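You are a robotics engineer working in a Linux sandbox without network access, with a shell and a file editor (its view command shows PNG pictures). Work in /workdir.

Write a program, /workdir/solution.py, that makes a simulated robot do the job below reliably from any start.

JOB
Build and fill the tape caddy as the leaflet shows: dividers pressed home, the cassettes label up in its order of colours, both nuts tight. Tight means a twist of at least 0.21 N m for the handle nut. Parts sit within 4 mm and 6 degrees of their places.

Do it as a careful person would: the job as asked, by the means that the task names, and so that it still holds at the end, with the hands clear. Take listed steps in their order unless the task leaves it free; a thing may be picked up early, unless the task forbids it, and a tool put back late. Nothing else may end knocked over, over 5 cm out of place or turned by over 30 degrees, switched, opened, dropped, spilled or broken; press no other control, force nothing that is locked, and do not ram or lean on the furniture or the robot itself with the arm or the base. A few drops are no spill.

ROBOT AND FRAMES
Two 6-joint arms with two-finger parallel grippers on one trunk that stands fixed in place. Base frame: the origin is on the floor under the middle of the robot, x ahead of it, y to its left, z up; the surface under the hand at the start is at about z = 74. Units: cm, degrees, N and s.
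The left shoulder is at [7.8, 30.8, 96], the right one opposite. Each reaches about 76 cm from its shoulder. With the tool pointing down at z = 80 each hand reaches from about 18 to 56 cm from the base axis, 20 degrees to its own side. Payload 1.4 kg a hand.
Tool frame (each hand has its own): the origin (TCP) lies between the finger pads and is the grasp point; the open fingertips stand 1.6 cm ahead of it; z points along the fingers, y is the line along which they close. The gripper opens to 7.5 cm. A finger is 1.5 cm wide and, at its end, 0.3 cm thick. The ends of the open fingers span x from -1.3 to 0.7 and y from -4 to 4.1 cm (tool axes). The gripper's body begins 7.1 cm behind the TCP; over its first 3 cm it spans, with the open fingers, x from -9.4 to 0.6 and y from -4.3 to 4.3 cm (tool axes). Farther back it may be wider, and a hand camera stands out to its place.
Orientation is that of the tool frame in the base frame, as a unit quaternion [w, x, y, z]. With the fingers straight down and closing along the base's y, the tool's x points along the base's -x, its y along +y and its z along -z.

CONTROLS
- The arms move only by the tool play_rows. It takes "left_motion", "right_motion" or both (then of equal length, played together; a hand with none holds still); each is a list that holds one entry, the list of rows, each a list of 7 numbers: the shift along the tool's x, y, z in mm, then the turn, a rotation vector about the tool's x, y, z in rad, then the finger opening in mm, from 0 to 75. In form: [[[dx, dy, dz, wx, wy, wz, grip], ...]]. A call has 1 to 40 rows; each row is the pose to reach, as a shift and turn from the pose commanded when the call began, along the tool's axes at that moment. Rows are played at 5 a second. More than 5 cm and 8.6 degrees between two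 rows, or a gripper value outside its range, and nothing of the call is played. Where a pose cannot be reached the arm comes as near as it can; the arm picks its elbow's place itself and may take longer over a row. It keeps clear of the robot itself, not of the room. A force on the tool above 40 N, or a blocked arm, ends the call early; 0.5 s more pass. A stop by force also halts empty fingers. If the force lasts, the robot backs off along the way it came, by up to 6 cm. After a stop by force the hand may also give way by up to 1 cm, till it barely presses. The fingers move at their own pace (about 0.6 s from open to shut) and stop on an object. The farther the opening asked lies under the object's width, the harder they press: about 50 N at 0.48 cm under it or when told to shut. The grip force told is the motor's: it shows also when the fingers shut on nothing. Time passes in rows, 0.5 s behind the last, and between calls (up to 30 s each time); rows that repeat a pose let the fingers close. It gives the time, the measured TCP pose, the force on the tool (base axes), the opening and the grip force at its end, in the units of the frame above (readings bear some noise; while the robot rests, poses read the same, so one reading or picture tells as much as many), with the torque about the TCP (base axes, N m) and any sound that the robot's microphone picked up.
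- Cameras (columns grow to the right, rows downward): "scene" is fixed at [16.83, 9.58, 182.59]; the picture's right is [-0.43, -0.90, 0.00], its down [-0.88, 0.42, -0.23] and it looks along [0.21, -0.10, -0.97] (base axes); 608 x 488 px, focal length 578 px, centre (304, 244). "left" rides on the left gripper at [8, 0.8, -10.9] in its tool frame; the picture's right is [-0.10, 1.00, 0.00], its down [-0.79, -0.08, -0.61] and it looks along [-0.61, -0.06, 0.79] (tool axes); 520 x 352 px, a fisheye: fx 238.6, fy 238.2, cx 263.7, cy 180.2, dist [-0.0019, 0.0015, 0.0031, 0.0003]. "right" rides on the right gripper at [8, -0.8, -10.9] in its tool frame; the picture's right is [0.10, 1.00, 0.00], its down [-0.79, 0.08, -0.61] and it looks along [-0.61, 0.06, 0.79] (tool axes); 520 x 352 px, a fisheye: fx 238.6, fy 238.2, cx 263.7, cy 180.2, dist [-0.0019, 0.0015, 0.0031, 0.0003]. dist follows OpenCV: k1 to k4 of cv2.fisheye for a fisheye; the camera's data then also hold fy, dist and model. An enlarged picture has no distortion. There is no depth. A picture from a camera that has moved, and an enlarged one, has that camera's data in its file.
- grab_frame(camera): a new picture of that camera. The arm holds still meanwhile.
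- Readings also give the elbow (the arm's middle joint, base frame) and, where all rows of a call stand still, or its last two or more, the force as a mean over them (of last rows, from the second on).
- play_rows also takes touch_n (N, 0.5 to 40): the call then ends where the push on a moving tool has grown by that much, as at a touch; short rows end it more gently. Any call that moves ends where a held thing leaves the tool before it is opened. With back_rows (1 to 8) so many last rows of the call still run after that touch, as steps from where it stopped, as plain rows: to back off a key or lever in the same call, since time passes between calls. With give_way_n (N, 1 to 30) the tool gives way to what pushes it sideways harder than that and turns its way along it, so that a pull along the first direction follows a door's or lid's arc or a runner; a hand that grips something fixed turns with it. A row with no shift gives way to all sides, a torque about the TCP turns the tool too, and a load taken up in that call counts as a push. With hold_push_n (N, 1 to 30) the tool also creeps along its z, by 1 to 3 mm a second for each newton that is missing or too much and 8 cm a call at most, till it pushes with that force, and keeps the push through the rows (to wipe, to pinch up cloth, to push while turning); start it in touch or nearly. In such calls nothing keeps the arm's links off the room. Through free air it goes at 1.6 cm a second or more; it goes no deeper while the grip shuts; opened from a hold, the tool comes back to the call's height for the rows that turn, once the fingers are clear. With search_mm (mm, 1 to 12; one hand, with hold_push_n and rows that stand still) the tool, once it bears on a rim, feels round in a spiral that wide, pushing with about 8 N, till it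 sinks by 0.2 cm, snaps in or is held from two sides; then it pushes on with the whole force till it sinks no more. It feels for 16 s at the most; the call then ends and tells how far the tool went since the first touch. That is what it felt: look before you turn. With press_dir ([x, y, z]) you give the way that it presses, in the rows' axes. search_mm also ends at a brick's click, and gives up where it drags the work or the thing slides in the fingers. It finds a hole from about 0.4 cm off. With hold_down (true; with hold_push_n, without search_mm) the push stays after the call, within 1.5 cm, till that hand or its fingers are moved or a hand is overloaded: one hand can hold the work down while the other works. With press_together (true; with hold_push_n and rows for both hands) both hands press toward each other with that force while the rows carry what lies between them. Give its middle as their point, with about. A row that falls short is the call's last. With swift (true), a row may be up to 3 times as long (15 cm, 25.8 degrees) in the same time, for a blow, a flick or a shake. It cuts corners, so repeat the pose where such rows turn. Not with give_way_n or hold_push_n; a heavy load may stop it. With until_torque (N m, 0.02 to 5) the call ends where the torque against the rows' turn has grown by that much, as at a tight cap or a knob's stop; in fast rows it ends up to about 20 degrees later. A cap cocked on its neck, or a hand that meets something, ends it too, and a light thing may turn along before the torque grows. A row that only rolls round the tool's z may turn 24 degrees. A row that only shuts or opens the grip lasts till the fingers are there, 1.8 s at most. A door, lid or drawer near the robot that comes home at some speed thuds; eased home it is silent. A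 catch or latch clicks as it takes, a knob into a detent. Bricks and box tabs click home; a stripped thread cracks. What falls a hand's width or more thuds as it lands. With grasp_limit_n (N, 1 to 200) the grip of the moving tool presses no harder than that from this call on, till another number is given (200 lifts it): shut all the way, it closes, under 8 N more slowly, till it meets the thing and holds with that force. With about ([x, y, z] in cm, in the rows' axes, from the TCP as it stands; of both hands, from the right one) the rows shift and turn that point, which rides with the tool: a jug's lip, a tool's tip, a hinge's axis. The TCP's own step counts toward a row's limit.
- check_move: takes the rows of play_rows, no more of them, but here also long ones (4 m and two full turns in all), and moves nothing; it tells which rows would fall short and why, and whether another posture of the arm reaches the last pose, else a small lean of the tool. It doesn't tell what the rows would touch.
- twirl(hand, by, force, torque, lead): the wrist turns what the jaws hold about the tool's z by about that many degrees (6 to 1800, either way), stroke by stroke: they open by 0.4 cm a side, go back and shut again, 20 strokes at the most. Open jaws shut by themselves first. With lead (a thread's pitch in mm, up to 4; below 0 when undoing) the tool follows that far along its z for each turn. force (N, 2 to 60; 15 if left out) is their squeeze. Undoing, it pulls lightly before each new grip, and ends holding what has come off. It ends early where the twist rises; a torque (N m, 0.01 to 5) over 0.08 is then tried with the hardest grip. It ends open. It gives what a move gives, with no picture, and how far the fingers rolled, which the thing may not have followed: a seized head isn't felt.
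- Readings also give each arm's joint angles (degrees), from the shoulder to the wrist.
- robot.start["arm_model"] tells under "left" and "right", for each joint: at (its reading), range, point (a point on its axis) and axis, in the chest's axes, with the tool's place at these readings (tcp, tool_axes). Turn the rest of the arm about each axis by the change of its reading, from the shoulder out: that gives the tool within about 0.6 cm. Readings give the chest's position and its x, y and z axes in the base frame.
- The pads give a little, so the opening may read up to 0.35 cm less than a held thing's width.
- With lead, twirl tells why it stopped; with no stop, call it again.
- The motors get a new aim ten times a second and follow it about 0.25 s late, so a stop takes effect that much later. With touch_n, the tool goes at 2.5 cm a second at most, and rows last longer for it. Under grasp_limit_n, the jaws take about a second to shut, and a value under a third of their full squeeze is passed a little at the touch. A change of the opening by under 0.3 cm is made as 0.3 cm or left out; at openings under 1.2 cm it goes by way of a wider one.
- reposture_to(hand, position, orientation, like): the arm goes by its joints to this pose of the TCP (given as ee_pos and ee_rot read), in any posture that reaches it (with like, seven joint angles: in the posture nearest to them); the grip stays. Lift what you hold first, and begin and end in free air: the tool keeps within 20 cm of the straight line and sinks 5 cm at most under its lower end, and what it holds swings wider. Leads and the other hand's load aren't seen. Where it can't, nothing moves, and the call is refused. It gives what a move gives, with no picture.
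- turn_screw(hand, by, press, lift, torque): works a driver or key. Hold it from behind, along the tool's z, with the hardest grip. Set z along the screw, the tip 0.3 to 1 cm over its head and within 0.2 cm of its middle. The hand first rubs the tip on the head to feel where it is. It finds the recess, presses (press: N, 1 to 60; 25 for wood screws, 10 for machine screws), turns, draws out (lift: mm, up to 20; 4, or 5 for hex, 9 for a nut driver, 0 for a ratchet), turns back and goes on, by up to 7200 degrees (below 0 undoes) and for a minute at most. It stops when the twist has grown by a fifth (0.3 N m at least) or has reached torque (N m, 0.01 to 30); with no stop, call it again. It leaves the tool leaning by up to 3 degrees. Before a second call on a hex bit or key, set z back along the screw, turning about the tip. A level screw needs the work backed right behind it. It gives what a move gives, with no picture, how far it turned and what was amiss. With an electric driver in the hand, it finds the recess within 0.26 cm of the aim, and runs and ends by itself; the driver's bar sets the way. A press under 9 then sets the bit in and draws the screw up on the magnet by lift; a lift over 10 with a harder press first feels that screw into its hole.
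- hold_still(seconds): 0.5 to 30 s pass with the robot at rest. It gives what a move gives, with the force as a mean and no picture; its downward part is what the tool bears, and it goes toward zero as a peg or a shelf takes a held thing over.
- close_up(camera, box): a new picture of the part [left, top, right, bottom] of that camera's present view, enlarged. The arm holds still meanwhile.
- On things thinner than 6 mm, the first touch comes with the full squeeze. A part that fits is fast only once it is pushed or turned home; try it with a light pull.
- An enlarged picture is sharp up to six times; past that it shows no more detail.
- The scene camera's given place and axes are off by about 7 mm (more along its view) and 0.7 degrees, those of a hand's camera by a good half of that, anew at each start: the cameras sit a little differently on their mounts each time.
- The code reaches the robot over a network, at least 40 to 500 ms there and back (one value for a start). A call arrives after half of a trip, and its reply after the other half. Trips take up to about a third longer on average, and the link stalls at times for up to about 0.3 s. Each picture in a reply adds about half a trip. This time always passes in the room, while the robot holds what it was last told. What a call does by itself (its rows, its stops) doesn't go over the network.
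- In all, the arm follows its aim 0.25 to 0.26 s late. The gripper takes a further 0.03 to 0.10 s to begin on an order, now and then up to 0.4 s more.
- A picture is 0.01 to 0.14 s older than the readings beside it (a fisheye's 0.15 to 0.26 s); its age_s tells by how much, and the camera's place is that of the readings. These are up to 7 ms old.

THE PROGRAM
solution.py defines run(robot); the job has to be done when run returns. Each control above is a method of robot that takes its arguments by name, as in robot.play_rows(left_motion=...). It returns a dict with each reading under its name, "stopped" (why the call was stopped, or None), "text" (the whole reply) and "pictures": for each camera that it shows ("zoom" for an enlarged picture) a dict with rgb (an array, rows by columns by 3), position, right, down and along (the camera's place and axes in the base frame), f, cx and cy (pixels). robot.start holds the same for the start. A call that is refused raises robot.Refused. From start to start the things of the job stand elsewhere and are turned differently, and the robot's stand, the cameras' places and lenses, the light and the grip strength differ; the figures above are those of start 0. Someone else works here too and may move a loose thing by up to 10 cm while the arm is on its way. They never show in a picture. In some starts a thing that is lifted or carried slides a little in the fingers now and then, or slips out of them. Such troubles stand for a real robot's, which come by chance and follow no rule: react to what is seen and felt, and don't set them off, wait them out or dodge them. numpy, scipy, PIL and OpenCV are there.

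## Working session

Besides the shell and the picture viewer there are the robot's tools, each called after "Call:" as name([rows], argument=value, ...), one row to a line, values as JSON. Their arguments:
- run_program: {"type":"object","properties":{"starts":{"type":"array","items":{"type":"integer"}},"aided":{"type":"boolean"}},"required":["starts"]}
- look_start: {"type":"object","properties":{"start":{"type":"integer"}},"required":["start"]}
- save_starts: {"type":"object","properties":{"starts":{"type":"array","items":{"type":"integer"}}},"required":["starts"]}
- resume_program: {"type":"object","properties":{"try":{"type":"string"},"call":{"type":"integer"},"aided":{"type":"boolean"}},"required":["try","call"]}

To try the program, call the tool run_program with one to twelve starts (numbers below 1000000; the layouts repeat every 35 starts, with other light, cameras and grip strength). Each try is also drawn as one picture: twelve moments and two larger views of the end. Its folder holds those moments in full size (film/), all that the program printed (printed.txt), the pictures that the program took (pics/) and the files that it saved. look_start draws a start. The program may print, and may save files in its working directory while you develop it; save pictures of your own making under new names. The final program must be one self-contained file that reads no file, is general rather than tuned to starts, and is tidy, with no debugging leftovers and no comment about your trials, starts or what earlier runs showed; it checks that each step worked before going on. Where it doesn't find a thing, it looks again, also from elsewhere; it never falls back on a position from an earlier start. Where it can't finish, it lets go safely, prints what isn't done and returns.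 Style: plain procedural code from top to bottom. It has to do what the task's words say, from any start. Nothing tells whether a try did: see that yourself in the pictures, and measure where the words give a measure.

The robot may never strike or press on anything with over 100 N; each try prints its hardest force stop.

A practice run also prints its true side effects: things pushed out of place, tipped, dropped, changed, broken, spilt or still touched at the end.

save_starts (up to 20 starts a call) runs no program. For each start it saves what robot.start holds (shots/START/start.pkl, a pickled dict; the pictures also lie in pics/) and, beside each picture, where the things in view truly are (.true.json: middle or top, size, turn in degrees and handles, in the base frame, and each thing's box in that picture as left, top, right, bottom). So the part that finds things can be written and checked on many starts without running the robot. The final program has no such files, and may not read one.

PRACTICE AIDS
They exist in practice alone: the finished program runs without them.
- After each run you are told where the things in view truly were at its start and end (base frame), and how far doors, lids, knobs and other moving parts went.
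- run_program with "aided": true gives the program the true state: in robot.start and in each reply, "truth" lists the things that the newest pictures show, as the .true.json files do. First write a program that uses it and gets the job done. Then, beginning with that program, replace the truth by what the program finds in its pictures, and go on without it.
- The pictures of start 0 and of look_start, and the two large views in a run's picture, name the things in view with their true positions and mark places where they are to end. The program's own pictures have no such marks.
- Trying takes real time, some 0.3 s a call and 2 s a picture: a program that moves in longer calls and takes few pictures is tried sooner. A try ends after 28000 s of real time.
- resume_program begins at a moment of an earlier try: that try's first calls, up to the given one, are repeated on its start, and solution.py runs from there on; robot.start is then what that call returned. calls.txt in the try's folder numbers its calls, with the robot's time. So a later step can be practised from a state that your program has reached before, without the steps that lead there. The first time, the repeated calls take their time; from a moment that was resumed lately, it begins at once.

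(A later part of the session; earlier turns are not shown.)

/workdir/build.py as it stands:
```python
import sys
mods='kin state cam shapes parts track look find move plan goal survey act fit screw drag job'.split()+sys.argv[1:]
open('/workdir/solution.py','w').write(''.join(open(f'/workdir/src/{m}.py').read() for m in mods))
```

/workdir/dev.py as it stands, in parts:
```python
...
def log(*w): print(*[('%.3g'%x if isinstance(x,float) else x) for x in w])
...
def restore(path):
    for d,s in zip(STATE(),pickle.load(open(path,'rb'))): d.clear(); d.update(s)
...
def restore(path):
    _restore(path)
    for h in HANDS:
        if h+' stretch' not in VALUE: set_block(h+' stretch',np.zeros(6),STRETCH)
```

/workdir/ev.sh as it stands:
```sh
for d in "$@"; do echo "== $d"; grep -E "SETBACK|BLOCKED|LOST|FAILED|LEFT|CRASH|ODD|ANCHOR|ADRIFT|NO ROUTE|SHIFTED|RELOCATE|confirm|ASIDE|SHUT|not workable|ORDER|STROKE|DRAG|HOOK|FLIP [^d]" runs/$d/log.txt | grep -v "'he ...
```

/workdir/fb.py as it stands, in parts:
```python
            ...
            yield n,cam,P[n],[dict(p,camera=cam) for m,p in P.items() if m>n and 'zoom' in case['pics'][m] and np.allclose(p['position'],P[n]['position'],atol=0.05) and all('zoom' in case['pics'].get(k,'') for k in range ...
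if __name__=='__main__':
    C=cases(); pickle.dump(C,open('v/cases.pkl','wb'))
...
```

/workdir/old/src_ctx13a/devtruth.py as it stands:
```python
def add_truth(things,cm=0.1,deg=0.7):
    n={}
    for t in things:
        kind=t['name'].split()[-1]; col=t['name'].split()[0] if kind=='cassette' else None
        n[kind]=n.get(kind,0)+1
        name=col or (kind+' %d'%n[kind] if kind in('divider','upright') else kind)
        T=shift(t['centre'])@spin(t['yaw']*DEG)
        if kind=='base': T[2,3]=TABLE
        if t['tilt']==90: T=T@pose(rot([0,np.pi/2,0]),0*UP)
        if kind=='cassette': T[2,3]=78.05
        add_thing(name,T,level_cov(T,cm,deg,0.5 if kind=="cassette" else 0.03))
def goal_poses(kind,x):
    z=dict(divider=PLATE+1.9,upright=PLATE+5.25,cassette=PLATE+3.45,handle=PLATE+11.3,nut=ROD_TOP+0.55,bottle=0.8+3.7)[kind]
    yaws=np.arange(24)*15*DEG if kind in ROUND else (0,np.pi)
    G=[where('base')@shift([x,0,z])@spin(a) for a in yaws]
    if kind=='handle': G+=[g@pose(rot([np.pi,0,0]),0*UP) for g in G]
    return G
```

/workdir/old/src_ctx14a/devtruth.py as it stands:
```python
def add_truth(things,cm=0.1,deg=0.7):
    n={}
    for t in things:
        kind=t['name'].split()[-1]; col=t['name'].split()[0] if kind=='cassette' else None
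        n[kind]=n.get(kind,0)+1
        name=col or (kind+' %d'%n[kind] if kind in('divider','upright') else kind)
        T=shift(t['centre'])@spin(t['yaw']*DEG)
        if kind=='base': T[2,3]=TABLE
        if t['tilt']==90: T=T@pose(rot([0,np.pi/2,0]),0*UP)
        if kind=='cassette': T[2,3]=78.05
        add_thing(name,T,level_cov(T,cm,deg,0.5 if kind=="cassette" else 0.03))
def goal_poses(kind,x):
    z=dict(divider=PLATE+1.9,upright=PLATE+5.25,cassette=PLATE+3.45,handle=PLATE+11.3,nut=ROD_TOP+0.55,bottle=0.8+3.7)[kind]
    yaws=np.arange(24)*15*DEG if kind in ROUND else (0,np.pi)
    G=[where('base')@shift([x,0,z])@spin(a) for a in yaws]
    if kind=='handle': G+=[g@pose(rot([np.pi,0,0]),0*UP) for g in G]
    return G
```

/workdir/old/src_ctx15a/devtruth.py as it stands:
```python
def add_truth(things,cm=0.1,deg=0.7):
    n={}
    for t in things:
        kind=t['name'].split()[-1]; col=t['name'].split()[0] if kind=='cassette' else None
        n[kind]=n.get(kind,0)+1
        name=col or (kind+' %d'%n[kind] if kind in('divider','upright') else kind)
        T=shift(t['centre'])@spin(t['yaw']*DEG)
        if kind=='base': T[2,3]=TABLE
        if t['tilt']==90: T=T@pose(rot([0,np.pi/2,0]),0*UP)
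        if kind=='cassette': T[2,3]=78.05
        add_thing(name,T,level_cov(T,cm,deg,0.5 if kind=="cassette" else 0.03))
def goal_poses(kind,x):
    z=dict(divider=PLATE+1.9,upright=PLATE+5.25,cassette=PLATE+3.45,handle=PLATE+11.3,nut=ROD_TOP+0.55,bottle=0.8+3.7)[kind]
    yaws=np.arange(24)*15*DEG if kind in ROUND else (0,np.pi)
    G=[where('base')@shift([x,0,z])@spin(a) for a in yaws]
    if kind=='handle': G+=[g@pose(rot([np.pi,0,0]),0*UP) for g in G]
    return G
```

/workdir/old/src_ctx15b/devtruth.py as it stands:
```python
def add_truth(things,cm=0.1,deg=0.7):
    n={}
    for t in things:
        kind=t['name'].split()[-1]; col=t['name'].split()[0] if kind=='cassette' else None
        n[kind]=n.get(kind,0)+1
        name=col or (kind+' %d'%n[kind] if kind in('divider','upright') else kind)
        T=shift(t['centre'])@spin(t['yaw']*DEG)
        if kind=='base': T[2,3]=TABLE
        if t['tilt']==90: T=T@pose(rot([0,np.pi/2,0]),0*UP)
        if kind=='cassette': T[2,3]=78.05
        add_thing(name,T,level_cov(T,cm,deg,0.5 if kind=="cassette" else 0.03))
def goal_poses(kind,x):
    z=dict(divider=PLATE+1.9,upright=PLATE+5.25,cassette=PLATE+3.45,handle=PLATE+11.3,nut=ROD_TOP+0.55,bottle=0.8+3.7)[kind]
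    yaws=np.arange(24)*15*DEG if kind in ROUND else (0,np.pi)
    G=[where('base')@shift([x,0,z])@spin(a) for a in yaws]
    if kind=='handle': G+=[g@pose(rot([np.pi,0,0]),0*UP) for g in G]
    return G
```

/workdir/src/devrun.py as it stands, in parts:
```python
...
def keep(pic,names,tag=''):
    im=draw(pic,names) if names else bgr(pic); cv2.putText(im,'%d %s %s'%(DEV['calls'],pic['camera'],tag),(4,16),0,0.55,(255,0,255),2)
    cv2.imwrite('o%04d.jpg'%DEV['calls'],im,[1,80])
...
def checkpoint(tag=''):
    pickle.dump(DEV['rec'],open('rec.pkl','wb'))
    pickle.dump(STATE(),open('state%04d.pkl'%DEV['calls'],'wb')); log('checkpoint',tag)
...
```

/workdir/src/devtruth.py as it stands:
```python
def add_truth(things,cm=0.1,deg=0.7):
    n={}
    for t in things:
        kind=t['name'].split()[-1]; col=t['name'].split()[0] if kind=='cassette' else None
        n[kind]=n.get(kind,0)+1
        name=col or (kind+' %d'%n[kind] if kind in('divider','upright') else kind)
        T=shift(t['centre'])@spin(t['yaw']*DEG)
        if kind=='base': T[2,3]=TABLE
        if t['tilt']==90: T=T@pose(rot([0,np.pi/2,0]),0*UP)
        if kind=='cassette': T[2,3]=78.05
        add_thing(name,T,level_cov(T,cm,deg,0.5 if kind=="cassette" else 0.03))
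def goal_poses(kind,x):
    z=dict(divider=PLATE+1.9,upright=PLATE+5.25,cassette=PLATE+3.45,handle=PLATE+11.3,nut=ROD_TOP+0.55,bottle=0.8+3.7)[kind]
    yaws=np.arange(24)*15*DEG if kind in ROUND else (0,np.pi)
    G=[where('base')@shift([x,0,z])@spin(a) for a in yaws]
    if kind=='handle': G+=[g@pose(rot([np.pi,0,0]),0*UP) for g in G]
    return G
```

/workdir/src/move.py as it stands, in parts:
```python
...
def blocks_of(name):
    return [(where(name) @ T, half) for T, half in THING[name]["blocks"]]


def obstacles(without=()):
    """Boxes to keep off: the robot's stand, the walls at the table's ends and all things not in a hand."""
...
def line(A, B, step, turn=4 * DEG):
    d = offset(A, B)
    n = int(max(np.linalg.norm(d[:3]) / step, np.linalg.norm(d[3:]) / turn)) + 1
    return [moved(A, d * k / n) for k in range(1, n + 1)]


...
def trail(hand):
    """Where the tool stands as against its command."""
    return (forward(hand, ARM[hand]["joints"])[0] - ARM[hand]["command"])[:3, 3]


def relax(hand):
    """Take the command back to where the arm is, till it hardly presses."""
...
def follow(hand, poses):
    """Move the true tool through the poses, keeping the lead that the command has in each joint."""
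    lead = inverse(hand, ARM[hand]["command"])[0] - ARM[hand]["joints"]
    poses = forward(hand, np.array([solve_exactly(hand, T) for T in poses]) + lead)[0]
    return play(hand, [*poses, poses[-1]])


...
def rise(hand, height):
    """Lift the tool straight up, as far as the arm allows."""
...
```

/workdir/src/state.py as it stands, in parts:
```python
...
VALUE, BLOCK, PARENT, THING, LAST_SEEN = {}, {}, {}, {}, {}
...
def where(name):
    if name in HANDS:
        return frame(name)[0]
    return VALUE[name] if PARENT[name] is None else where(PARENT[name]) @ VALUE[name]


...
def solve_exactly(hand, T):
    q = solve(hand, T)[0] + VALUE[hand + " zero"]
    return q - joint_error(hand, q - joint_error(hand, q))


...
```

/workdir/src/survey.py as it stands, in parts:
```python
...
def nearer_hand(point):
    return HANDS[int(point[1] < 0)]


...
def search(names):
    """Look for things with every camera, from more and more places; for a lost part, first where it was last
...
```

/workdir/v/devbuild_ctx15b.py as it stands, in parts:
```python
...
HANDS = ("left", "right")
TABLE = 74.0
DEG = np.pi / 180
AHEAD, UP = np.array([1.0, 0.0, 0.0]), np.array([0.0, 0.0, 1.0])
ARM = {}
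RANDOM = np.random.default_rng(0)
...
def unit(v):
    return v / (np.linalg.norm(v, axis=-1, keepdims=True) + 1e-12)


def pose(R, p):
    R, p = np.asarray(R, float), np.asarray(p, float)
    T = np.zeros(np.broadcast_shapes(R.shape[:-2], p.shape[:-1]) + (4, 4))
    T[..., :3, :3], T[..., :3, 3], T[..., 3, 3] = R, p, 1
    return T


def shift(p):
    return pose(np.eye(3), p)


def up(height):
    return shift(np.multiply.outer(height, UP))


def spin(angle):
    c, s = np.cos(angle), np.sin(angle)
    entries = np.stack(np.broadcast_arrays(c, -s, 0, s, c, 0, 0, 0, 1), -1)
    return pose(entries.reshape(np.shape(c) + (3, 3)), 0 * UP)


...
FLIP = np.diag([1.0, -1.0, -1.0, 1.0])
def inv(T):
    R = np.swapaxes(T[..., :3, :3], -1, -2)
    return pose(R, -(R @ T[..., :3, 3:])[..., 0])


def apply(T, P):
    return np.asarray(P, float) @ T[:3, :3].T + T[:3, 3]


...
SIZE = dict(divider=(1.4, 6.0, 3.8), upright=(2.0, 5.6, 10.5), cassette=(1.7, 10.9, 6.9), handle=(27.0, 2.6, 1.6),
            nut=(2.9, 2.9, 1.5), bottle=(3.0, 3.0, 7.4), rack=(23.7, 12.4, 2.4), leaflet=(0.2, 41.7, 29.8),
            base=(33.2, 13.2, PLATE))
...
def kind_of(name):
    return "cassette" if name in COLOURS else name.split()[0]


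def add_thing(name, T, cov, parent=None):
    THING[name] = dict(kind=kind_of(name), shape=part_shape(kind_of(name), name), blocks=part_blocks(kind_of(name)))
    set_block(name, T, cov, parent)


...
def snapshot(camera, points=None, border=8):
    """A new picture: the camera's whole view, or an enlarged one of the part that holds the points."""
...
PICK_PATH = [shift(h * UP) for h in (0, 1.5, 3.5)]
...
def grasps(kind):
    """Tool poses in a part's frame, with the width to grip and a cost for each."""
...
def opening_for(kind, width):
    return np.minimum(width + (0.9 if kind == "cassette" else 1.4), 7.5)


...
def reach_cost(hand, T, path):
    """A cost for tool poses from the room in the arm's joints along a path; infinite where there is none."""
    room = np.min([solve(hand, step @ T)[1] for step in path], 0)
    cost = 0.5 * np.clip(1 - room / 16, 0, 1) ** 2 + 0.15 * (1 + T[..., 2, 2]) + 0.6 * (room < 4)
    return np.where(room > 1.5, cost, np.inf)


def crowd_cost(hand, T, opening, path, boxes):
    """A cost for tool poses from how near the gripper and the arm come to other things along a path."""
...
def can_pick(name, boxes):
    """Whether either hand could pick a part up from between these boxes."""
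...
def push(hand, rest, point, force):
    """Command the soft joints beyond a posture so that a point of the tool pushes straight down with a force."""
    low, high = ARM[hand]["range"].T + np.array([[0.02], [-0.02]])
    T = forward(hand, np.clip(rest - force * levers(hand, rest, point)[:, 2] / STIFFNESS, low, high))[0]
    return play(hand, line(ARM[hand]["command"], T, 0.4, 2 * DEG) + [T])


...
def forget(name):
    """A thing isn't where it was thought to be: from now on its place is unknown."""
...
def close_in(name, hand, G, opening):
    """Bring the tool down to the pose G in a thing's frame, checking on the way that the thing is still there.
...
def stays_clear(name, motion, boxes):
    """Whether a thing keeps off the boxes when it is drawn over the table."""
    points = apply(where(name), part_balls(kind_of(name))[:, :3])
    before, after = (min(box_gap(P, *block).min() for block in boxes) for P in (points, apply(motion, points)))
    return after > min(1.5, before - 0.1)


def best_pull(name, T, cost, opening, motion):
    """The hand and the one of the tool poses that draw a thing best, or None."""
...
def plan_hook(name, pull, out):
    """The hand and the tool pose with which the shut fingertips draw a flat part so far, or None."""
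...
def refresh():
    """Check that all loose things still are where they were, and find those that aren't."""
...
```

```bash
cd /workdir && cat > top.py <<'EOF'
# top view of the present state
from dev import *
def top_view(path,extra=(),x=(10,100),y=(-60,60),k=9):
    im=np.full(((x[1]-x[0])*k,(y[1]-y[0])*k,3),255,np.uint8)
    px=lambda P:np.round(np.stack([(y[1]-P[...,1])*k,(x[1]-P[...,0])*k],-1)).astype(np.int32)
    signs=np.array(np.meshgrid([-1,1],[-1,1],[-1,1])).reshape(3,-1).T
    for g in range(x[0],x[1],10): cv2.line(im,(0,(x[1]-g)*k),(im.shape[1],(x[1]-g)*k),(230,230,230)); cv2.putText(im,str(g),(0,(x[1]-g)*k),0,0.4,(0,0,0))
    for n in THING:
        for T,h in blocks_of(n): cv2.polylines(im,[cv2.convexHull(px(apply(T,signs*h)))],True,(0,0,0))
        cv2.putText(im,n[:3]+n[-1],tuple(map(int,px(where(n)[:3,3]))),0,0.4,(255,0,0))
    for h in HANDS:
        for r in (50,60,70): cv2.circle(im,tuple(map(int,px(ARM[h]['foot']))),r*k,(200,220,200))
    for P in extra:
        for p in px(np.array(P)[...,:3]).reshape(-1,2): cv2.circle(im,tuple(map(int,p)),2,(0,0,255),-1)
    cv2.imwrite(path,im)
if __name__=='__main__':
    restore(sys.argv[1]); top_view('v/top.png')
    for h in HANDS: print(h,{k:ARM[h][k] for k in ('foot','height','out','upper','fore','drop','bend')},np.degrees(ARM[h]['range']).round().tolist())
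EOF
python top.py runs/043_start23/state0288.pkl
```

```text
left {'foot': array([ 6.01, 29.99, 91.91]), 'height': np.float64(96.0), 'out': np.float64(1.998124120268809), 'upper': np.float64(26.40165714495966), 'fore': np.float64(25.21759901338745), 'drop': np.float64(7.400006645845098), 'bend': np.float64(0.24012762982082014)} [[-148.0, 173.0], [-88.0, 118.0], [2.0, 175.0], [-88.0, 88.0], [2.0, 178.0], [-118.0, 118.0]]
right {'foot': array([  6.01, -30.01,  91.91]), 'height': np.float64(96.0), 'out': np.float64(1.999699977496624), 'upper': np.float64(26.401751835815745), 'fore': np.float64(25.22236111072871), 'drop': np.float64(7.401829735250947), 'bend': np.float64(0.240228913811243)} [[-148.0, 173.0], [-88.0, 118.0], [2.0, 175.0], [-88.0, 88.0], [2.0, 178.0], [-118.0, 118.0]]
```

View /workdir/v/top.png

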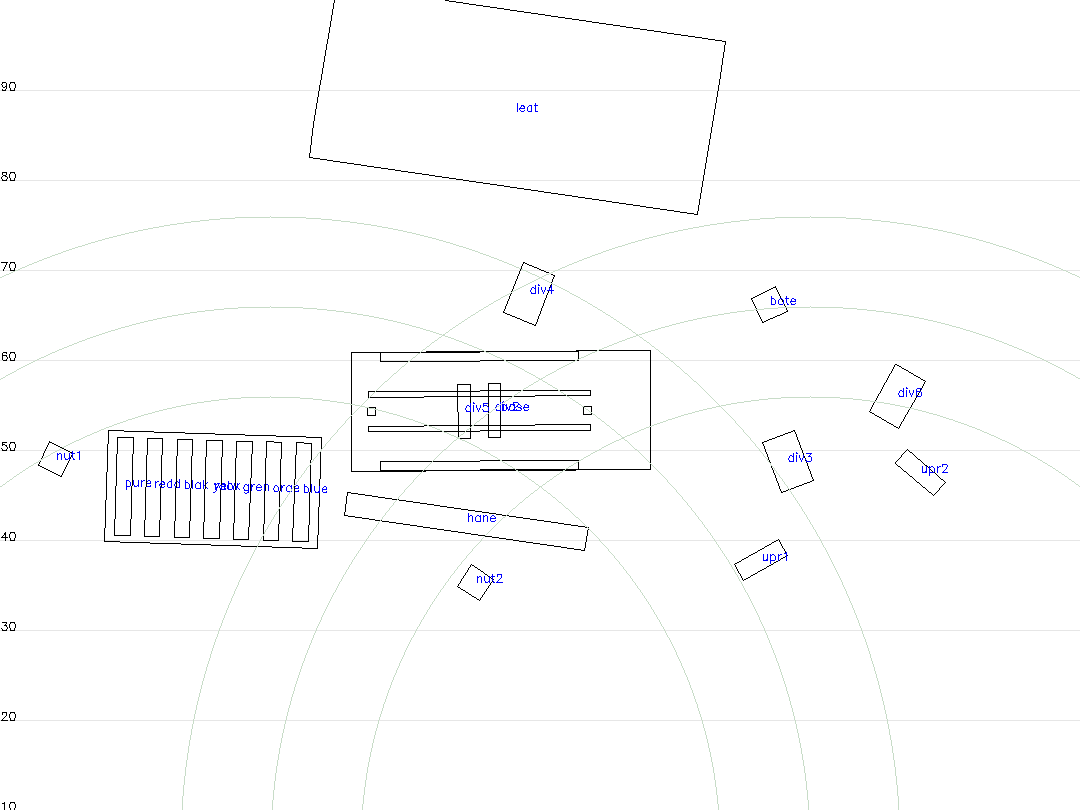

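```bash
cd /workdir && cp -r src old/src_ctx17a && cat src/devrun.py && cat > src/exp20.py <<'EOF'

def plan_press(name, pull, out):
    T, half = where(name), np.array(SIZE[kind_of(name)]) / 2
    choices = np.meshgrid(np.unique(np.array([-1, 0, 1]) * max(half.max() - 1.4, 0)),
                          np.arange(10, 71, 5) * DEG, np.arange(0, 360, 15) * DEG, np.array([-25, 0, 25]) * DEG)
    along, lean, roll, yaw = np.reshape(choices, (4, -1))
    R = spin(yaw)[:, :3, :3] @ Rotation.from_rotvec(np.outer(lean, np.cross(out, UP))).as_matrix() @ (spin(roll) @ FLIP)[:, :3, :3]
    tips = T[:3, 3] + np.outer(along, T[:3, half.argmax()]) + (np.abs(T[2, :3]) @ half + 0.6) * UP
    cost = 0.3 * lean - 0.1 * along * (T[:3, half.argmax()] @ unit(pull))
    return best_pull(name, pose(R, tips) @ up(-1.6), cost, 0.0, shift(pull))

def try_press(name, pull, force):
    T = where(name); pull = np.array(pull, float)
    out = unit((T[:3, 3] - ARM[nearer_hand(T[:3, 3])]["foot"]) * [1, 1, 0])
    plan = plan_press(name, pull, out)
    log('PRESS', name, T[:3].round(2).tolist(), pull, plan and (plan[0], plan[1][:3].round(2).tolist()))
    if plan and close_in(name, plan[0], inv(T) @ plan[1], 0.0):
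        hand = plan[0]
        start = where(hand)
        push(hand, solve_exactly(hand, up(-0.5) @ start), 1.6 * UP, force)
        log('PUSHED', (where(hand) - start)[:3, 3], ARM[hand]['force'], trail(hand)); keep(snapshot(hand), [name])
        follow(hand, [shift(share * pull) @ where(hand) for share in (*np.linspace(0.07, 1, 14), 1)])
        log('DRAWN', (where(hand) - start)[:3, 3], ARM[hand]['force'], trail(hand)); keep(snapshot(hand), [name])
        relax(hand)
        rise(hand, 3.5)
        forget(name)
        refresh()
        log('MOVED', name, (where(name) - T)[:3, 3], where(name)[:3].round(2).tolist())

RESUME='/workdir/runs/043_start23/state0541.pkl'
def rest_of_job():
    refresh()
    for name in ('divider 1','divider 4'):
        if name not in THING: search([name])
    try_press('divider 1', [-3, -4, 0], 3)
    try_press('divider 4', [0.3, 5, 0], 5)
    checkpoint()
EOF
cat > e.py <<'EOF'
exec(open('dev.py').read())
exec(open('src/exp20.py').read())
for st,names in (('043_start23/state0044',['divider 4']),('043_start23/state0461',['divider 4','divider 1']),('043_start23/state0544',['divider 4']),('043_start23/state0535',['divider 1'])):
    restore('runs/%s.pkl'%st)
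    for name in names:
        if name not in THING: print(st,name,'unknown'); continue
        T=where(name); out = unit((T[:3, 3] - ARM[nearer_hand(T[:3, 3])]["foot"]) * [1, 1, 0])
        print(st,name,T[:3,3])
        for a in (0,30,-30,60,-60,90,-90):
            pull=apply(spin(a*DEG),-4*out); t=time.time(); p=plan_press(name,pull,out)
            print('  ',a,pull.round(1),stays_clear(name,shift(pull),obstacles([name])),p and (p[0],p[1][:3,2].round(2),p[1][:3,1].round(2)),round(time.time()-t,2))
EOF
python e.py
```

```text
import sys,pickle,time,os,traceback
np.set_printoptions(precision=2,suppress=True,linewidth=200)
DEV=dict(n=0,calls=0,t0=time.time(),clock=0,file=None,rec=[])
def log(*w):
    print('[%d %.0fs %.0f]'%(DEV['calls'],DEV['clock'],time.process_time()),*[('%.3g'%x if isinstance(x,float) else x) for x in w],file=DEV['file'],flush=True)
def bgr(pic,scale=1): return cv2.resize(np.ascontiguousarray(pic['rgb'][...,::-1]),None,fx=scale,fy=scale,interpolation=cv2.INTER_CUBIC if scale>=1 else cv2.INTER_AREA)
def dots(im,uv,scale=1,col=(0,0,255),r=14):
    for u in uv: cv2.circle(im,(int(((u[0]+.5)*scale-.5)*16),int(((u[1]+.5)*scale-.5)*16)),r,col,-1,cv2.LINE_AA,4)
    return im
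def draw(pic,names=None,scale=1,im=None,col=(0,0,255),step=9.0):
    if im is None: im=bgr(pic,scale)
    for n in names or THING:
        T=relative(pic['camera']+' camera',n)[0]
        m=edge_samples(pic,T,THING[n]['shape'],surroundings(pic,[n]),step)
        dots(im,project(pic,apply(T,m['X'])),scale,col)
    return im
def keep(pic,names,tag=''):
    im=draw(pic,names) if names else bgr(pic); cv2.putText(im,'%d %s %s'%(DEV['calls'],pic['camera'],tag),(4,16),0,0.55,(255,0,255),2)
    cv2.imwrite('o%04d.jpg'%DEV['calls'],im,[1,80])
STATE=lambda:(VALUE,BLOCK,PARENT,THING,FILTER,ARM,ROOM,LAST_SEEN)
def dump(pic,names):
    if DEV.get('dump') and len(names)>1: pickle.dump((STATE(),pic,names),open('look%04d.pkl'%DEV['calls'],'wb'))
def checkpoint(tag=''):
    pickle.dump(DEV['rec'],open('rec.pkl','wb'))
    pickle.dump(STATE(),open('state%04d.pkl'%DEV['calls'],'wb')); log('checkpoint',tag)
def restore(path):
    for d,s in zip(STATE(),pickle.load(open(path,'rb'))): d.clear(); d.update(s)
    DEV['calls']=int(path[-8:-4])
    for h in HANDS:
        if h+' stretch' not in VALUE: set_block(h+' stretch',np.zeros(6),STRETCH)
class Spy:
    def __init__(s,robot): s.r=robot; s.start=robot.start; s.Refused=robot.Refused
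    def __getattr__(s,name):
        f=getattr(s.r,name)
        def call(**kw):
            r=f(**kw); DEV['calls']+=1; DEV['clock']=r.get('clock',DEV['clock'])
            if 'truth' in r: DEV['truth']=r['truth']
            odd={k:v for k,v in r.items() if not k.startswith(('left_','right_','chest','head pan')) and 'joints allow' not in k and 'cx and cy' not in k and not k.startswith('stopped in') and k not in('clock','pictures','text','truth','taken','stops so far') and v is not None}
            if name=='play_rows':
                h='left' if 'left_motion' in kw else 'right'; row=np.array(kw[h+'_motion'][0][-1]); C=moved(ARM[h]['command'],np.r_[row[:3]/10,row[3:6]])
                DEV['rec'].append((DEV['calls'],h,sys._getframe(2).f_code.co_name,sys._getframe(3).f_code.co_name,C,read_pose(r,h),r.get(h+'_mean force',r[h+'_force']),r[h+'_wrist_torque'],r[h+'_finger_gap']))
            if odd: log(name,'ODD',odd)
            return r
        return call
def dev_begin(robot):
    DEV['file']=open('log.txt','w'); LINK['robot']=Spy(robot)
043_start23/state0044 divider 4 [67.214  0.7   74.7  ]
   0 [-3.6  1.7  0. ] False ('left', array([ 0.64, -0.31, -0.71]), array([-0.71,  0.13, -0.7 ])) 0.11
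   30 [-4.  -0.3  0. ] False ('left', array([ 0.64, -0.31, -0.71]), array([-0.71,  0.13, -0.7 ])) 0.1
   -30 [-2.3  3.3  0. ] False ('left', array([ 0.58, -0.28, -0.77]), array([-0.66,  0.4 , -0.64])) 0.1
   60 [-3.3 -2.3  0. ] False ('left', array([ 0.64, -0.31, -0.71]), array([-0.6 ,  0.37, -0.7 ])) 0.1
   -60 [-0.3  4.   0. ] True ('left', array([ 0.41, -0.5 , -0.77]), array([ 0.62, -0.47,  0.63])) 0.09
   90 [-1.7 -3.6  0. ] False ('left', array([ 0.64, -0.31, -0.71]), array([-0.6 ,  0.37, -0.7 ])) 0.1
   -90 [1.7 3.6 0. ] True ('left', array([ 0.58, -0.28, -0.77]), array([ 0.66, -0.4 ,  0.64])) 0.08
043_start23/state0461 divider 4 [67.434  1.292 74.7  ]
   0 [-3.6  1.7  0. ] False None 0.1
   30 [-4.  -0.3  0. ] False None 0.1
   -30 [-2.3  3.3  0. ] False ('left', array([ 0.41, -0.49, -0.77]), array([ 0.77, -0.26,  0.58])) 0.1
   60 [-3.3 -2.3  0. ] False None 0.1
   -60 [-0.3  4.   0. ] True ('left', array([ 0.64, -0.3 , -0.71]), array([-0.6 ,  0.38, -0.7 ])) 0.09
   90 [-1.7 -3.6  0. ] False ('left', array([ 0.64, -0.3 , -0.71]), array([-0.46,  0.59, -0.66])) 0.09
   -90 [1.7 3.6 0. ] True ('left', array([ 0.77, -0.  , -0.64]), array([-0.64,  0.09, -0.76])) 0.08
043_start23/state0461 divider 1 [74.484 -7.818 74.7  ]
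   0 [-3.8 -1.2  0. ] True ('right', array([ 0.56,  0.52, -0.64]), array([-0.5 , -0.4 , -0.77])) 0.06
   30 [-2.7 -3.   0. ] True ('right', array([ 0.73,  0.24, -0.64]), array([-0.63, -0.15, -0.77])) 0.06
   -30 [-3.9  0.8  0. ] True ('right', array([ 0.56,  0.52, -0.64]), array([-0.5 , -0.4 , -0.77])) 0.06
   60 [-0.8 -3.9  0. ] True ('right', array([ 0.73,  0.24, -0.64]), array([-0.63, -0.15, -0.77])) 0.06
   -60 [-3.   2.7  0. ] False ('right', array([ 0.78,  0.25, -0.57]), array([0.56, 0.13, 0.82])) 0.06
   90 [ 1.2 -3.8  0. ] False ('right', array([ 0.73,  0.24, -0.64]), array([-0.53, -0.39, -0.75])) 0.06
   -90 [-1.2  3.8  0. ] True ('right', array([ 0.82,  0.27, -0.5 ]), array([0.49, 0.1 , 0.86])) 0.06
043_start23/state0544 divider 4 [66.594  0.596 74.7  ]
   0 [-3.6  1.7  0. ] False None 0.1
   30 [-4.  -0.3  0. ] False None 0.1
   -30 [-2.2  3.3  0. ] False ('left', array([ 0.52, -0.25, -0.82]), array([-0.7 ,  0.42, -0.57])) 0.1
   60 [-3.3 -2.2  0. ] False None 0.11
   -60 [-0.3  4.   0. ] True ('left', array([ 0.41, -0.5 , -0.77]), array([ 0.77, -0.26,  0.58])) 0.09
   90 [-1.7 -3.6  0. ] False ('left', array([ 0.64, -0.31, -0.71]), array([-0.46,  0.59, -0.67])) 0.1
   -90 [1.7 3.6 0. ] True ('left', array([ 0.77, -0.01, -0.64]), array([-0.64,  0.08, -0.76])) 0.09
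043_start23/state0535 divider 1 [73.058 -4.853 74.7  ]
   0 [-3.7 -1.4  0. ] True ('right', array([ 0.54,  0.55, -0.64]), array([-0.52, -0.39, -0.76])) 0.06
   30 [-2.5 -3.1  0. ] True ('right', array([ 0.54,  0.55, -0.64]), array([-0.52, -0.39, -0.76])) 0.06
   -30 [-3.9  0.7  0. ] True ('right', array([ 0.72,  0.27, -0.64]), array([0.63, 0.13, 0.76])) 0.06
   60 [-0.7 -3.9  0. ] True ('right', array([ 0.76, -0.06, -0.64]), array([0.64, 0.11, 0.76])) 0.06
   -60 [-3.1  2.5  0. ] True ('right', array([ 0.72,  0.27, -0.64]), array([0.63, 0.13, 0.76])) 0.06
   90 [ 1.4 -3.7  0. ] False ('right', array([ 0.76, -0.06, -0.64]), array([0.64, 0.11, 0.76])) 0.06
   -90 [-1.4  3.7  0. ] True ('right', array([ 0.77,  0.29, -0.57]), array([0.57, 0.11, 0.82])) 0.07
```

```bash
cd /workdir && sed -i 's/state0541/state0535/' src/exp20.py && python build.py devrun devjob exp20
```

```text
(no output)
```

Call:
resume_program(try="043_start23", call=535)

```text
start 23: the program ran to its end; ended at 939 s after 50 calls; force stops 0; side effects: none; picture: runs/051_start23/film.png
truly, at the start (base frame, cm): caddy base middle [55.0, 4.0, 81.7], turned -90.0 degrees; caddy upright middle [38.2, -24.8, 79.2], turned 29.0 degrees; caddy upright middle [47.8, -42.5, 79.2], turned 139.0 degrees; caddy handle middle [42.7, 7.9, 74.8], turned -99.0 degrees; head cleaner bottle middle [66.5, -25.8, 77.7], turned 45.0 degrees; green cassette middle [46.3, 32.6, 78.0], turned -92.0 degrees; red cassette middle [46.6, 42.5, 78.0], turned -92.0 degrees; blue cassette middle [46.1, 26.0, 78.0], turned -92.0 degrees; yellow cassette middle [46.4, 35.9, 78.0], turned -92.0 degrees; purple cassette middle [46.8, 45.8, 78.0], turned -92.0 degrees; orange cassette middle [46.2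, 29.3, 78.0], turned -92.0 degrees; black cassette middle [46.5, 39.2, 78.0], turned -92.0 degrees; tape divider middle [40.6, -17.6, 74.7], turned 109.0 degrees; tape divider middle [66.1, -12.6, 74.7], turned -4.0 degrees; tape divider middle [58.3, -18.7, 74.7], turned 44.0 degrees; tape divider middle [56.3, -40.0, 74.7], turned 60.0 degrees
truly, at the end (base frame, cm): caddy base middle [54.9, 4.0, 81.7], turned -90.0 degrees; caddy upright middle [38.2, -24.8, 79.2], turned 29.0 degrees; caddy upright middle [47.8, -42.5, 79.2], turned 139.0 degrees; caddy handle middle [42.7, 7.9, 74.8], turned -99.0 degrees; head cleaner bottle middle [66.5, -25.8, 77.7], turned 45.0 degrees; green cassette middle [46.3, 32.6, 78.0], turned -92.0 degrees; red cassette middle [46.6, 42.5, 78.0], turned -92.0 degrees; blue cassette middle [46.1, 26.0, 78.0], turned -92.0 degrees; yellow cassette middle [46.4, 35.9, 78.0], turned -92.0 degrees; purple cassette middle [46.8, 45.8, 78.0], turned -92.0 degrees; orange cassette middle [46.2, 29.3, 78.0], turned -92.0 degrees; black cassette middle [46.5, 39.2, 78.0], turned -92.0 degrees; tape divider middle [54.9, 8.1, 77.9], turned -90.0 degrees; tape divider middle [73.5, -5.3, 74.7], turned -2.0 degrees; tape divider middle [54.9, 4.7, 77.9], turned -90.0 degrees; tape divider middle [54.9, -2.0, 77.9], turned 90.0 degrees
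```

```bash
cd /workdir && grep -v "guesses\|marks\|holes" runs/051_start23/log.txt | cut -c1-220 | grep -v "track scene" | head -70; ls runs/051_start23/*.jpg
```

```text
[541 866s 4] track left divider 4 share 1 72 surprise 0.692 [ 0.09  0.02  0.   -0.16  0.14  0.15] 
[541 866s 4] confirm divider 4 True
[541 866s 4] PRESS divider 1 [[0.0, 0.04, 1.0, 73.06], [0.0, 1.0, -0.04, -4.85], [-1.0, 0.0, 0.0, 74.7]] [-3. -4.  0.] ('right', [[-0.03, 0.64, 0.76, 71.78], [0.99, 0.11, -0.06, -6.36], [-0.13, 0.76, -0.64, 77.03]])
[545 873s 4] track right divider 1 share 0.972 36 surprise 1.72 [ 0.08  0.11 -0.06 -0.04  0.03 -0.04] 
[545 873s 4] track right divider 4 share 1 28 surprise 2.01 [-0.01 -0.04 -0.17 -0.36 -0.04 -0.  ] 
[547 875s 4] track right divider 1 share 0.981 108 surprise 1.21 [ 0.03  0.04 -0.08  0.07 -0.05 -0.28] 
[547 875s 4] settled 0 0.142 [-3.2 -1.3  1. ]
[550 878s 4] track right divider 1 share 0.958 143 surprise 1.53 [-0.03 -0.02  0.02  0.1  -0.05 -0.25] 
[551 880s 4] settled 1 0.0752 [-0.9 -0.6  0.4]
[552 882s 4] PUSHED [ 0.15 -0.05 -0.54] [-3.1 -1.4  4. ] [1.22 0.3  1.76]
[554 886s 4] DRAWN [-3.65 -3.91 -1.59] [3.34 2.1  0.04] [0.41 0.37 0.67]
[557 890s 4] LOST divider 1
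[561 893s 7] FLIP divider 1
[564 903s 7] track right divider 1 share 0.986 69 surprise 1.05 [ 0.    0.05 -0.12  0.09  0.05  0.12] 
[564 903s 7] confirm divider 1 True
[564 903s 7] MOVED divider 1 [-0.04 -0.07  0.  ] [[0.0, 0.04, 1.0, 73.02], [0.0, 1.0, -0.04, -4.92], [-1.0, 0.0, 0.0, 74.7]]
[564 903s 7] PRESS divider 4 [[-0.0, -0.93, 0.37, 66.57], [0.0, 0.37, 0.93, 0.4], [-1.0, 0.0, 0.0, 74.7]] [0.3 5.  0. ] ('left', [[-0.62, -0.46, 0.64, 65.56], [-0.75, 0.59, -0.31, 0.89], [-0.23, -0.67, -0.71, 77.13]])
[567 908s 8] track left divider 4 share 1 20 surprise 2.38 [ 0.12  0.06 -0.12 -0.14  0.03  0.16] 
[567 908s 8] track left divider 1 share 0.963 27 surprise 2.24 [ 0.04  0.12  0.08 -0.13 -0.04  0.05] 
[569 911s 8] track left divider 4 share 0.879 91 surprise 1.31 [ 0.05 -0.03 -0.04 -0.04 -0.15  0.15] 
[569 911s 8] track left divider 1 share 0.976 41 surprise 0.22 [ 0.01  0.    0.01 -0.11 -0.01 -0.06] 
[570 912s 8] settled 1 0.222 [-2.6  1.5  0.5]
[573 915s 8] track left divider 4 share 0.824 102 surprise 0.903 [ 0.02 -0.   -0.04 -0.06 -0.1   0.12] 
[573 915s 8] settled 0 0.12 [-3.4  1.5 -0.9]
[574 918s 8] PUSHED [-0.18 -0.04 -0.66] [-1.1  0.9 10.5] [ 1.36 -0.93  2.2 ]
[576 922s 8] DRAWN [-0.58  4.55 -1.8 ] [ 2.56 -3.34  1.65] [ 0.67 -1.2   1.04]
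[579 926s 8] LOST divider 4
[585 938s 11] track left divider 4 share 0.972 72 surprise 5.54 [ 0.11  0.03 -0.32 -0.34 -0.03  0.02] 
[585 938s 11] confirm divider 4 True
[585 938s 11] MOVED divider 4 [ 0.01 -0.15 -0.  ] [[0.0, 0.93, -0.36, 66.58], [-0.0, -0.36, -0.93, 0.25], [-1.0, 0.0, 0.0, 74.7]]
[585 938s 11] checkpoint 
runs/051_start23/o0536.jpg
runs/051_start23/o0539.jpg
runs/051_start23/o0541.jpg
runs/051_start23/o0544.jpg
runs/051_start23/o0545.jpg
runs/051_start23/o0547.jpg
runs/051_start23/o0550.jpg
runs/051_start23/o0553.jpg
runs/051_start23/o0555.jpg
runs/051_start23/o0558.jpg
runs/051_start23/o0561.jpg
runs/051_start23/o0564.jpg
runs/051_start23/o0566.jpg
runs/051_start23/o0567.jpg
runs/051_start23/o0569.jpg
runs/051_start23/o0573.jpg
runs/051_start23/o0575.jpg
runs/051_start23/o0577.jpg
runs/051_start23/o0580.jpg
runs/051_start23/o0583.jpg
runs/051_start23/o0585.jpg
```

```bash
cd /workdir && ./ev.sh 043_start29 | tail -22 | cut -c1-150; ls runs/043_start29/*.pkl | tail -8; cat > e.py <<'EOF'
exec(open('dev.py').read())
restore('runs/043_start23/state0461.pkl')
for n in list(THING):
    if n not in('divider 1','nut 1','bottle','upright 1'): del THING[n]
add_thing('leaflet',shift([200,0,90]),np.eye(6))
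foot=ARM['right']['foot']
for name in ('divider 1','nut 1','bottle','upright 1'):
    T0=where(name); R=pose(T0[:3,:3],T0[:3,3]*UP)
    for a in (range(0,180,15) if name[-1]=='1' and name[0]!='n' else [0]):
        best=0
        for r in np.arange(54,80,1.0):
            VALUE[name]=shift([foot[0]+r,foot[1],0])@spin(a*DEG)@R
            if can_pick(name,obstacles(list(THING))): best=r
        print(name,a,best)
EOF
python e.py
```

```text
[1394 1984s 164] HOOK nut 1 [-2.57 -4.41  0.  ] None
[1394 1984s 164] FAILED nut 1
[1394 1984s 164] LOST nut 1
[1405 2014s 171] HOOK nut 1 [-4.93  1.32  0.  ] None
[1405 2014s 172] HOOK nut 1 [-4.93 -1.32  0.  ] None
[1405 2014s 172] HOOK nut 1 [-3.6   3.61  0.  ] None
[1405 2014s 172] HOOK nut 1 [-1.74  4.79  0.  ] None
[1405 2014s 172] HOOK nut 1 [-3.91 -3.28  0.  ] None
[1405 2014s 172] HOOK nut 1 [-2.55 -4.42  0.  ] None
[1405 2014s 172] HOOK nut 1 [0.  5.1 0. ] None
[1405 2014s 172] FAILED nut 1
[1405 2014s 172] LOST nut 1
[1417 2049s 180] HOOK nut 1 [-4.92  1.33  0.  ] None
[1417 2049s 180] HOOK nut 1 [-4.93 -1.31  0.  ] None
[1417 2049s 180] HOOK nut 1 [-3.6   3.62  0.  ] None
[1417 2049s 180] HOOK nut 1 [-3.92 -3.27  0.  ] None
[1417 2049s 180] HOOK nut 1 [-1.73  4.8   0.  ] None
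[1417 2049s 180] HOOK nut 1 [0.02 5.1  0.  ] None
[1417 2049s 180] HOOK nut 1 [-2.56 -4.41  0.  ] None
[1417 2049s 180] FAILED nut 1
[1417 2049s 180] LOST nut 1
[1417 2049s 180] LEFT ['nut 1']
runs/043_start29/state0961.pkl
runs/043_start29/state1043.pkl
runs/043_start29/state1092.pkl
runs/043_start29/state1355.pkl
runs/043_start29/state1385.pkl
runs/043_start29/state1394.pkl
runs/043_start29/state1405.pkl
runs/043_start29/state1417.pkl
divider 1 0 59.0
divider 1 15 59.0
divider 1 30 59.0
divider 1 45 58.0
divider 1 60 59.0
divider 1 75 60.0
divider 1 90 61.0
divider 1 105 60.0
divider 1 120 60.0
divider 1 135 58.0
divider 1 150 58.0
divider 1 165 59.0
nut 1 0 69.0
bottle 0 72.0
upright 1 0 74.0
upright 1 15 71.0
upright 1 30 75.0
upright 1 45 78.0
upright 1 60 79.0
upright 1 75 78.0
upright 1 90 75.0
upright 1 105 72.0
upright 1 120 74.0
upright 1 135 76.0
upright 1 150 77.0
upright 1 165 76.0
```

```bash
cd /workdir && cat > e.py <<'EOF'
exec(open('dev.py').read())
def best_pick(name,boxes):
    kind = THING[name]["kind"]; G, width, own = grasps(kind); best=(np.inf,)
    T = where(name) @ G
    for hand in HANDS:
        rc=reach_cost(hand, T, PICK_PATH[::2])
        some = np.flatnonzero((np.abs(T[:, 2, 1]) < 0.5) & (T[:, 2, 2] < 0.25) & (rc < 9))
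        if len(some):
            c=crowd_cost(hand, T[some], opening_for(kind, width[some]), PICK_PATH, boxes); k=np.argmin(c+rc[some])
            if c[k]<9: best=min(best,(round(float(c[k]+rc[some][k]),2),round(float(c[k]),2),int(np.degrees(np.arccos(-T[some[k],2,2])))))
    return best
restore('runs/043_start23/state0461.pkl')
for n in list(THING):
    if n not in('divider 1','nut 1','bottle','upright 1'): del THING[n]
add_thing('leaflet',shift([200,0,90]),np.eye(6))
foot=ARM['right']['foot']
name='divider 1'
T0=where(name); R=pose(T0[:3,:3],T0[:3,3]*UP)
for a in range(0,91,15):
    out=[]
    for r in np.arange(58,76,2.0):
        VALUE[name]=shift([foot[0]+r,foot[1],0])@spin(a*DEG)@R
        out.append((int(r),best_pick(name,obstacles(list(THING)))))
    print(a,out)
EOF
python e.py
```

```text
0 [(58, (0.46, 0.45, 25)), (60, (0.5, 0.47, 30)), (62, (0.52, 0.5, 35)), (64, (0.55, 0.51, 40)), (66, (0.56, 0.52, 45)), (68, (0.57, 0.51, 50)), (70, (0.8, 0.51, 50)), (72, (inf,)), (74, (inf,))]
15 [(58, (0.46, 0.45, 25)), (60, (0.5, 0.47, 30)), (62, (0.52, 0.5, 35)), (64, (0.55, 0.51, 40)), (66, (0.56, 0.52, 45)), (68, (0.57, 0.51, 50)), (70, (0.84, 0.51, 50)), (72, (inf,)), (74, (inf,))]
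30 [(58, (0.49, 0.47, 30)), (60, (0.52, 0.5, 35)), (62, (0.55, 0.51, 40)), (64, (0.56, 0.52, 45)), (66, (0.56, 0.51, 50)), (68, (0.69, 0.51, 50)), (70, (inf,)), (72, (inf,)), (74, (inf,))]
45 [(58, (0.5, 0.47, 30)), (60, (0.54, 0.5, 35)), (62, (0.56, 0.52, 45)), (64, (0.57, 0.51, 50)), (66, (0.82, 0.51, 50)), (68, (inf,)), (70, (inf,)), (72, (inf,)), (74, (inf,))]
60 [(58, (0.5, 0.48, 29)), (60, (0.52, 0.5, 34)), (62, (0.55, 0.51, 39)), (64, (0.56, 0.52, 44)), (66, (0.58, 0.51, 49)), (68, (inf,)), (70, (inf,)), (72, (inf,)), (74, (inf,))]
75 [(58, (0.46, 0.45, 24)), (60, (0.5, 0.48, 29)), (62, (0.52, 0.5, 34)), (64, (0.55, 0.51, 39)), (66, (0.56, 0.52, 44)), (68, (0.57, 0.51, 49)), (70, (0.83, 0.51, 49)), (72, (inf,)), (74, (inf,))]
90 [(58, (0.46, 0.45, 24)), (60, (0.5, 0.48, 29)), (62, (0.52, 0.5, 34)), (64, (0.55, 0.51, 39)), (66, (0.56, 0.52, 44)), (68, (0.57, 0.51, 49)), (70, (0.61, 0.51, 49)), (72, (inf,)), (74, (inf,))]
```

```bash
cd /workdir && cat > hk.py <<'EOF'
exec(open('dev.py').read())
def plan_hook2(name, pull, out, n=30000):
    T, half = where(name), np.array(SIZE[kind_of(name)]) / 2
    lean, yaw, roll = np.radians(RANDOM.uniform([10, -45, 0], [68, 45, 360], (n, 3))).T
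    R = (spin(yaw) @ pose(Rotation.from_rotvec(np.outer(lean, np.cross(out, UP))).as_matrix(), 0 * UP) @ spin(roll) @ FLIP)[:, :3, :3]
    along, behind = RANDOM.choice([-1, 1], n) * max(half.max() - 3, 0), RANDOM.uniform(1.2, 7.5, n)
    tips = T[:3, 3] + 0.8 * R[:, :, 2] + np.outer(along, T[:3, half.argmax()]) - np.outer(behind, unit(pull))
    cost = 0.25 * behind + 0.3 * lean - 0.3 * np.abs(R[:, :, 1] @ unit(pull))
    return best_pull(name, pose(R, tips * [1, 1, 0] + (TABLE + 0.6) * UP) @ up(-1.6), cost, 0.0, shift(pull))
if __name__=='__main__':
  for st,names in (('043_start23/state0044',['divider 4']),('043_start23/state0461',['divider 4','divider 1']),('043_start29/state1355',['nut 1'])):
    for name in names:
      for d in (0,4,8,12):
        restore('runs/%s.pkl'%st)
        if name not in THING: add_thing(name,shift([76.7,10.7,74.75]),np.eye(6))
        VALUE['base']=shift([-d,0,0])@VALUE['base']
        T=where(name); out = unit((T[:3, 3] - ARM[nearer_hand(T[:3, 3])]["foot"]) * [1, 1, 0]); o=[]; t=time.time()
        for a in (0,30,-30,55,-55,75,-75):
            pull=apply(spin(a*DEG),-4*out)
            if stays_clear(name,shift(pull),obstacles([name])): o.append((a,int(bool(plan_hook(name,pull,out))),int(bool(plan_hook2(name,pull,out)))))
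        print(st,name,T[:3,3],where('base')[:2,3],can_pick(name,obstacles([name])),o,round(time.time()-t,1))
EOF
python hk.py; python top.py runs/043_start29/state1355.pkl >/dev/null
```

```text
043_start23/state0044 divider 4 [67.214  0.7   74.7  ] [54.283  3.866] False [(-55, 0, 1), (-75, 1, 1)] 2.1
043_start23/state0044 divider 4 [67.214  0.7   74.7  ] [50.283  3.866] False [(0, 0, 1), (30, 0, 0), (-30, 0, 1), (55, 1, 1), (-55, 1, 1), (75, 1, 1), (-75, 1, 1)] 5.3
043_start23/state0044 divider 4 [67.214  0.7   74.7  ] [46.283  3.866] False [(0, 0, 1), (30, 0, 0), (-30, 1, 1), (55, 1, 1), (-55, 1, 1), (75, 1, 1), (-75, 1, 1)] 5.7
043_start23/state0044 divider 4 [67.214  0.7   74.7  ] [42.283  3.866] False [(0, 0, 1), (30, 1, 1), (-30, 1, 1), (55, 1, 1), (-55, 1, 1), (75, 1, 1), (-75, 1, 1)] 5.8
043_start23/state0461 divider 4 [67.434  1.292 74.7  ] [54.464  4.434] False [(-55, 0, 1), (-75, 0, 1)] 2.2
043_start23/state0461 divider 4 [67.434  1.292 74.7  ] [50.464  4.434] False [(0, 0, 1), (30, 0, 0), (-30, 0, 1), (55, 1, 1), (-55, 1, 1), (75, 1, 1), (-75, 1, 1)] 5.6
043_start23/state0461 divider 4 [67.434  1.292 74.7  ] [46.464  4.434] False [(0, 0, 1), (30, 0, 1), (-30, 1, 1), (55, 1, 1), (-55, 1, 1), (75, 1, 1), (-75, 1, 1)] 5.9
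043_start23/state0461 divider 4 [67.434  1.292 74.7  ] [42.464  4.434] False [(0, 0, 1), (30, 1, 1), (-30, 1, 1), (55, 1, 1), (-55, 1, 1), (75, 1, 1), (-75, 1, 1)] 6.0
043_start23/state0461 divider 1 [74.484 -7.818 74.7  ] [54.464  4.434] False [(0, 0, 0), (30, 0, 0), (-30, 0, 0), (55, 0, 0)] 1.3
043_start23/state0461 divider 1 [74.484 -7.818 74.7  ] [50.464  4.434] False [(0, 0, 0), (30, 0, 0), (-30, 0, 0), (55, 0, 0)] 1.3
043_start23/state0461 divider 1 [74.484 -7.818 74.7  ] [46.464  4.434] False [(0, 0, 0), (30, 0, 0), (-30, 0, 0), (55, 0, 0)] 1.2
043_start23/state0461 divider 1 [74.484 -7.818 74.7  ] [42.464  4.434] False [(0, 0, 0), (30, 0, 0), (-30, 0, 0), (55, 0, 0)] 1.2
043_start29/state1355 nut 1 [68.106 13.69  74.742] [51.771 -7.702] True [(0, 1, 1), (30, 1, 1), (-30, 1, 1), (55, 1, 1), (-55, 1, 1), (75, 1, 1), (-75, 1, 1)] 9.5
043_start29/state1355 nut 1 [68.106 13.69  74.742] [47.771 -7.702] True [(0, 1, 1), (30, 1, 1), (-30, 1, 1), (55, 1, 1), (-55, 1, 1), (75, 1, 1), (-75, 1, 1)] 10.0
043_start29/state1355 nut 1 [68.106 13.69  74.742] [43.771 -7.702] True [(0, 1, 1), (30, 1, 1), (-30, 1, 1), (55, 1, 1), (-55, 1, 1), (75, 1, 1), (-75, 1, 1)] 10.0
043_start29/state1355 nut 1 [68.106 13.69  74.742] [39.771 -7.702] True [(0, 1, 1), (30, 1, 1), (-30, 1, 1), (55, 1, 1), (-55, 1, 1), (75, 1, 1), (-75, 1, 1)] 9.8
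```

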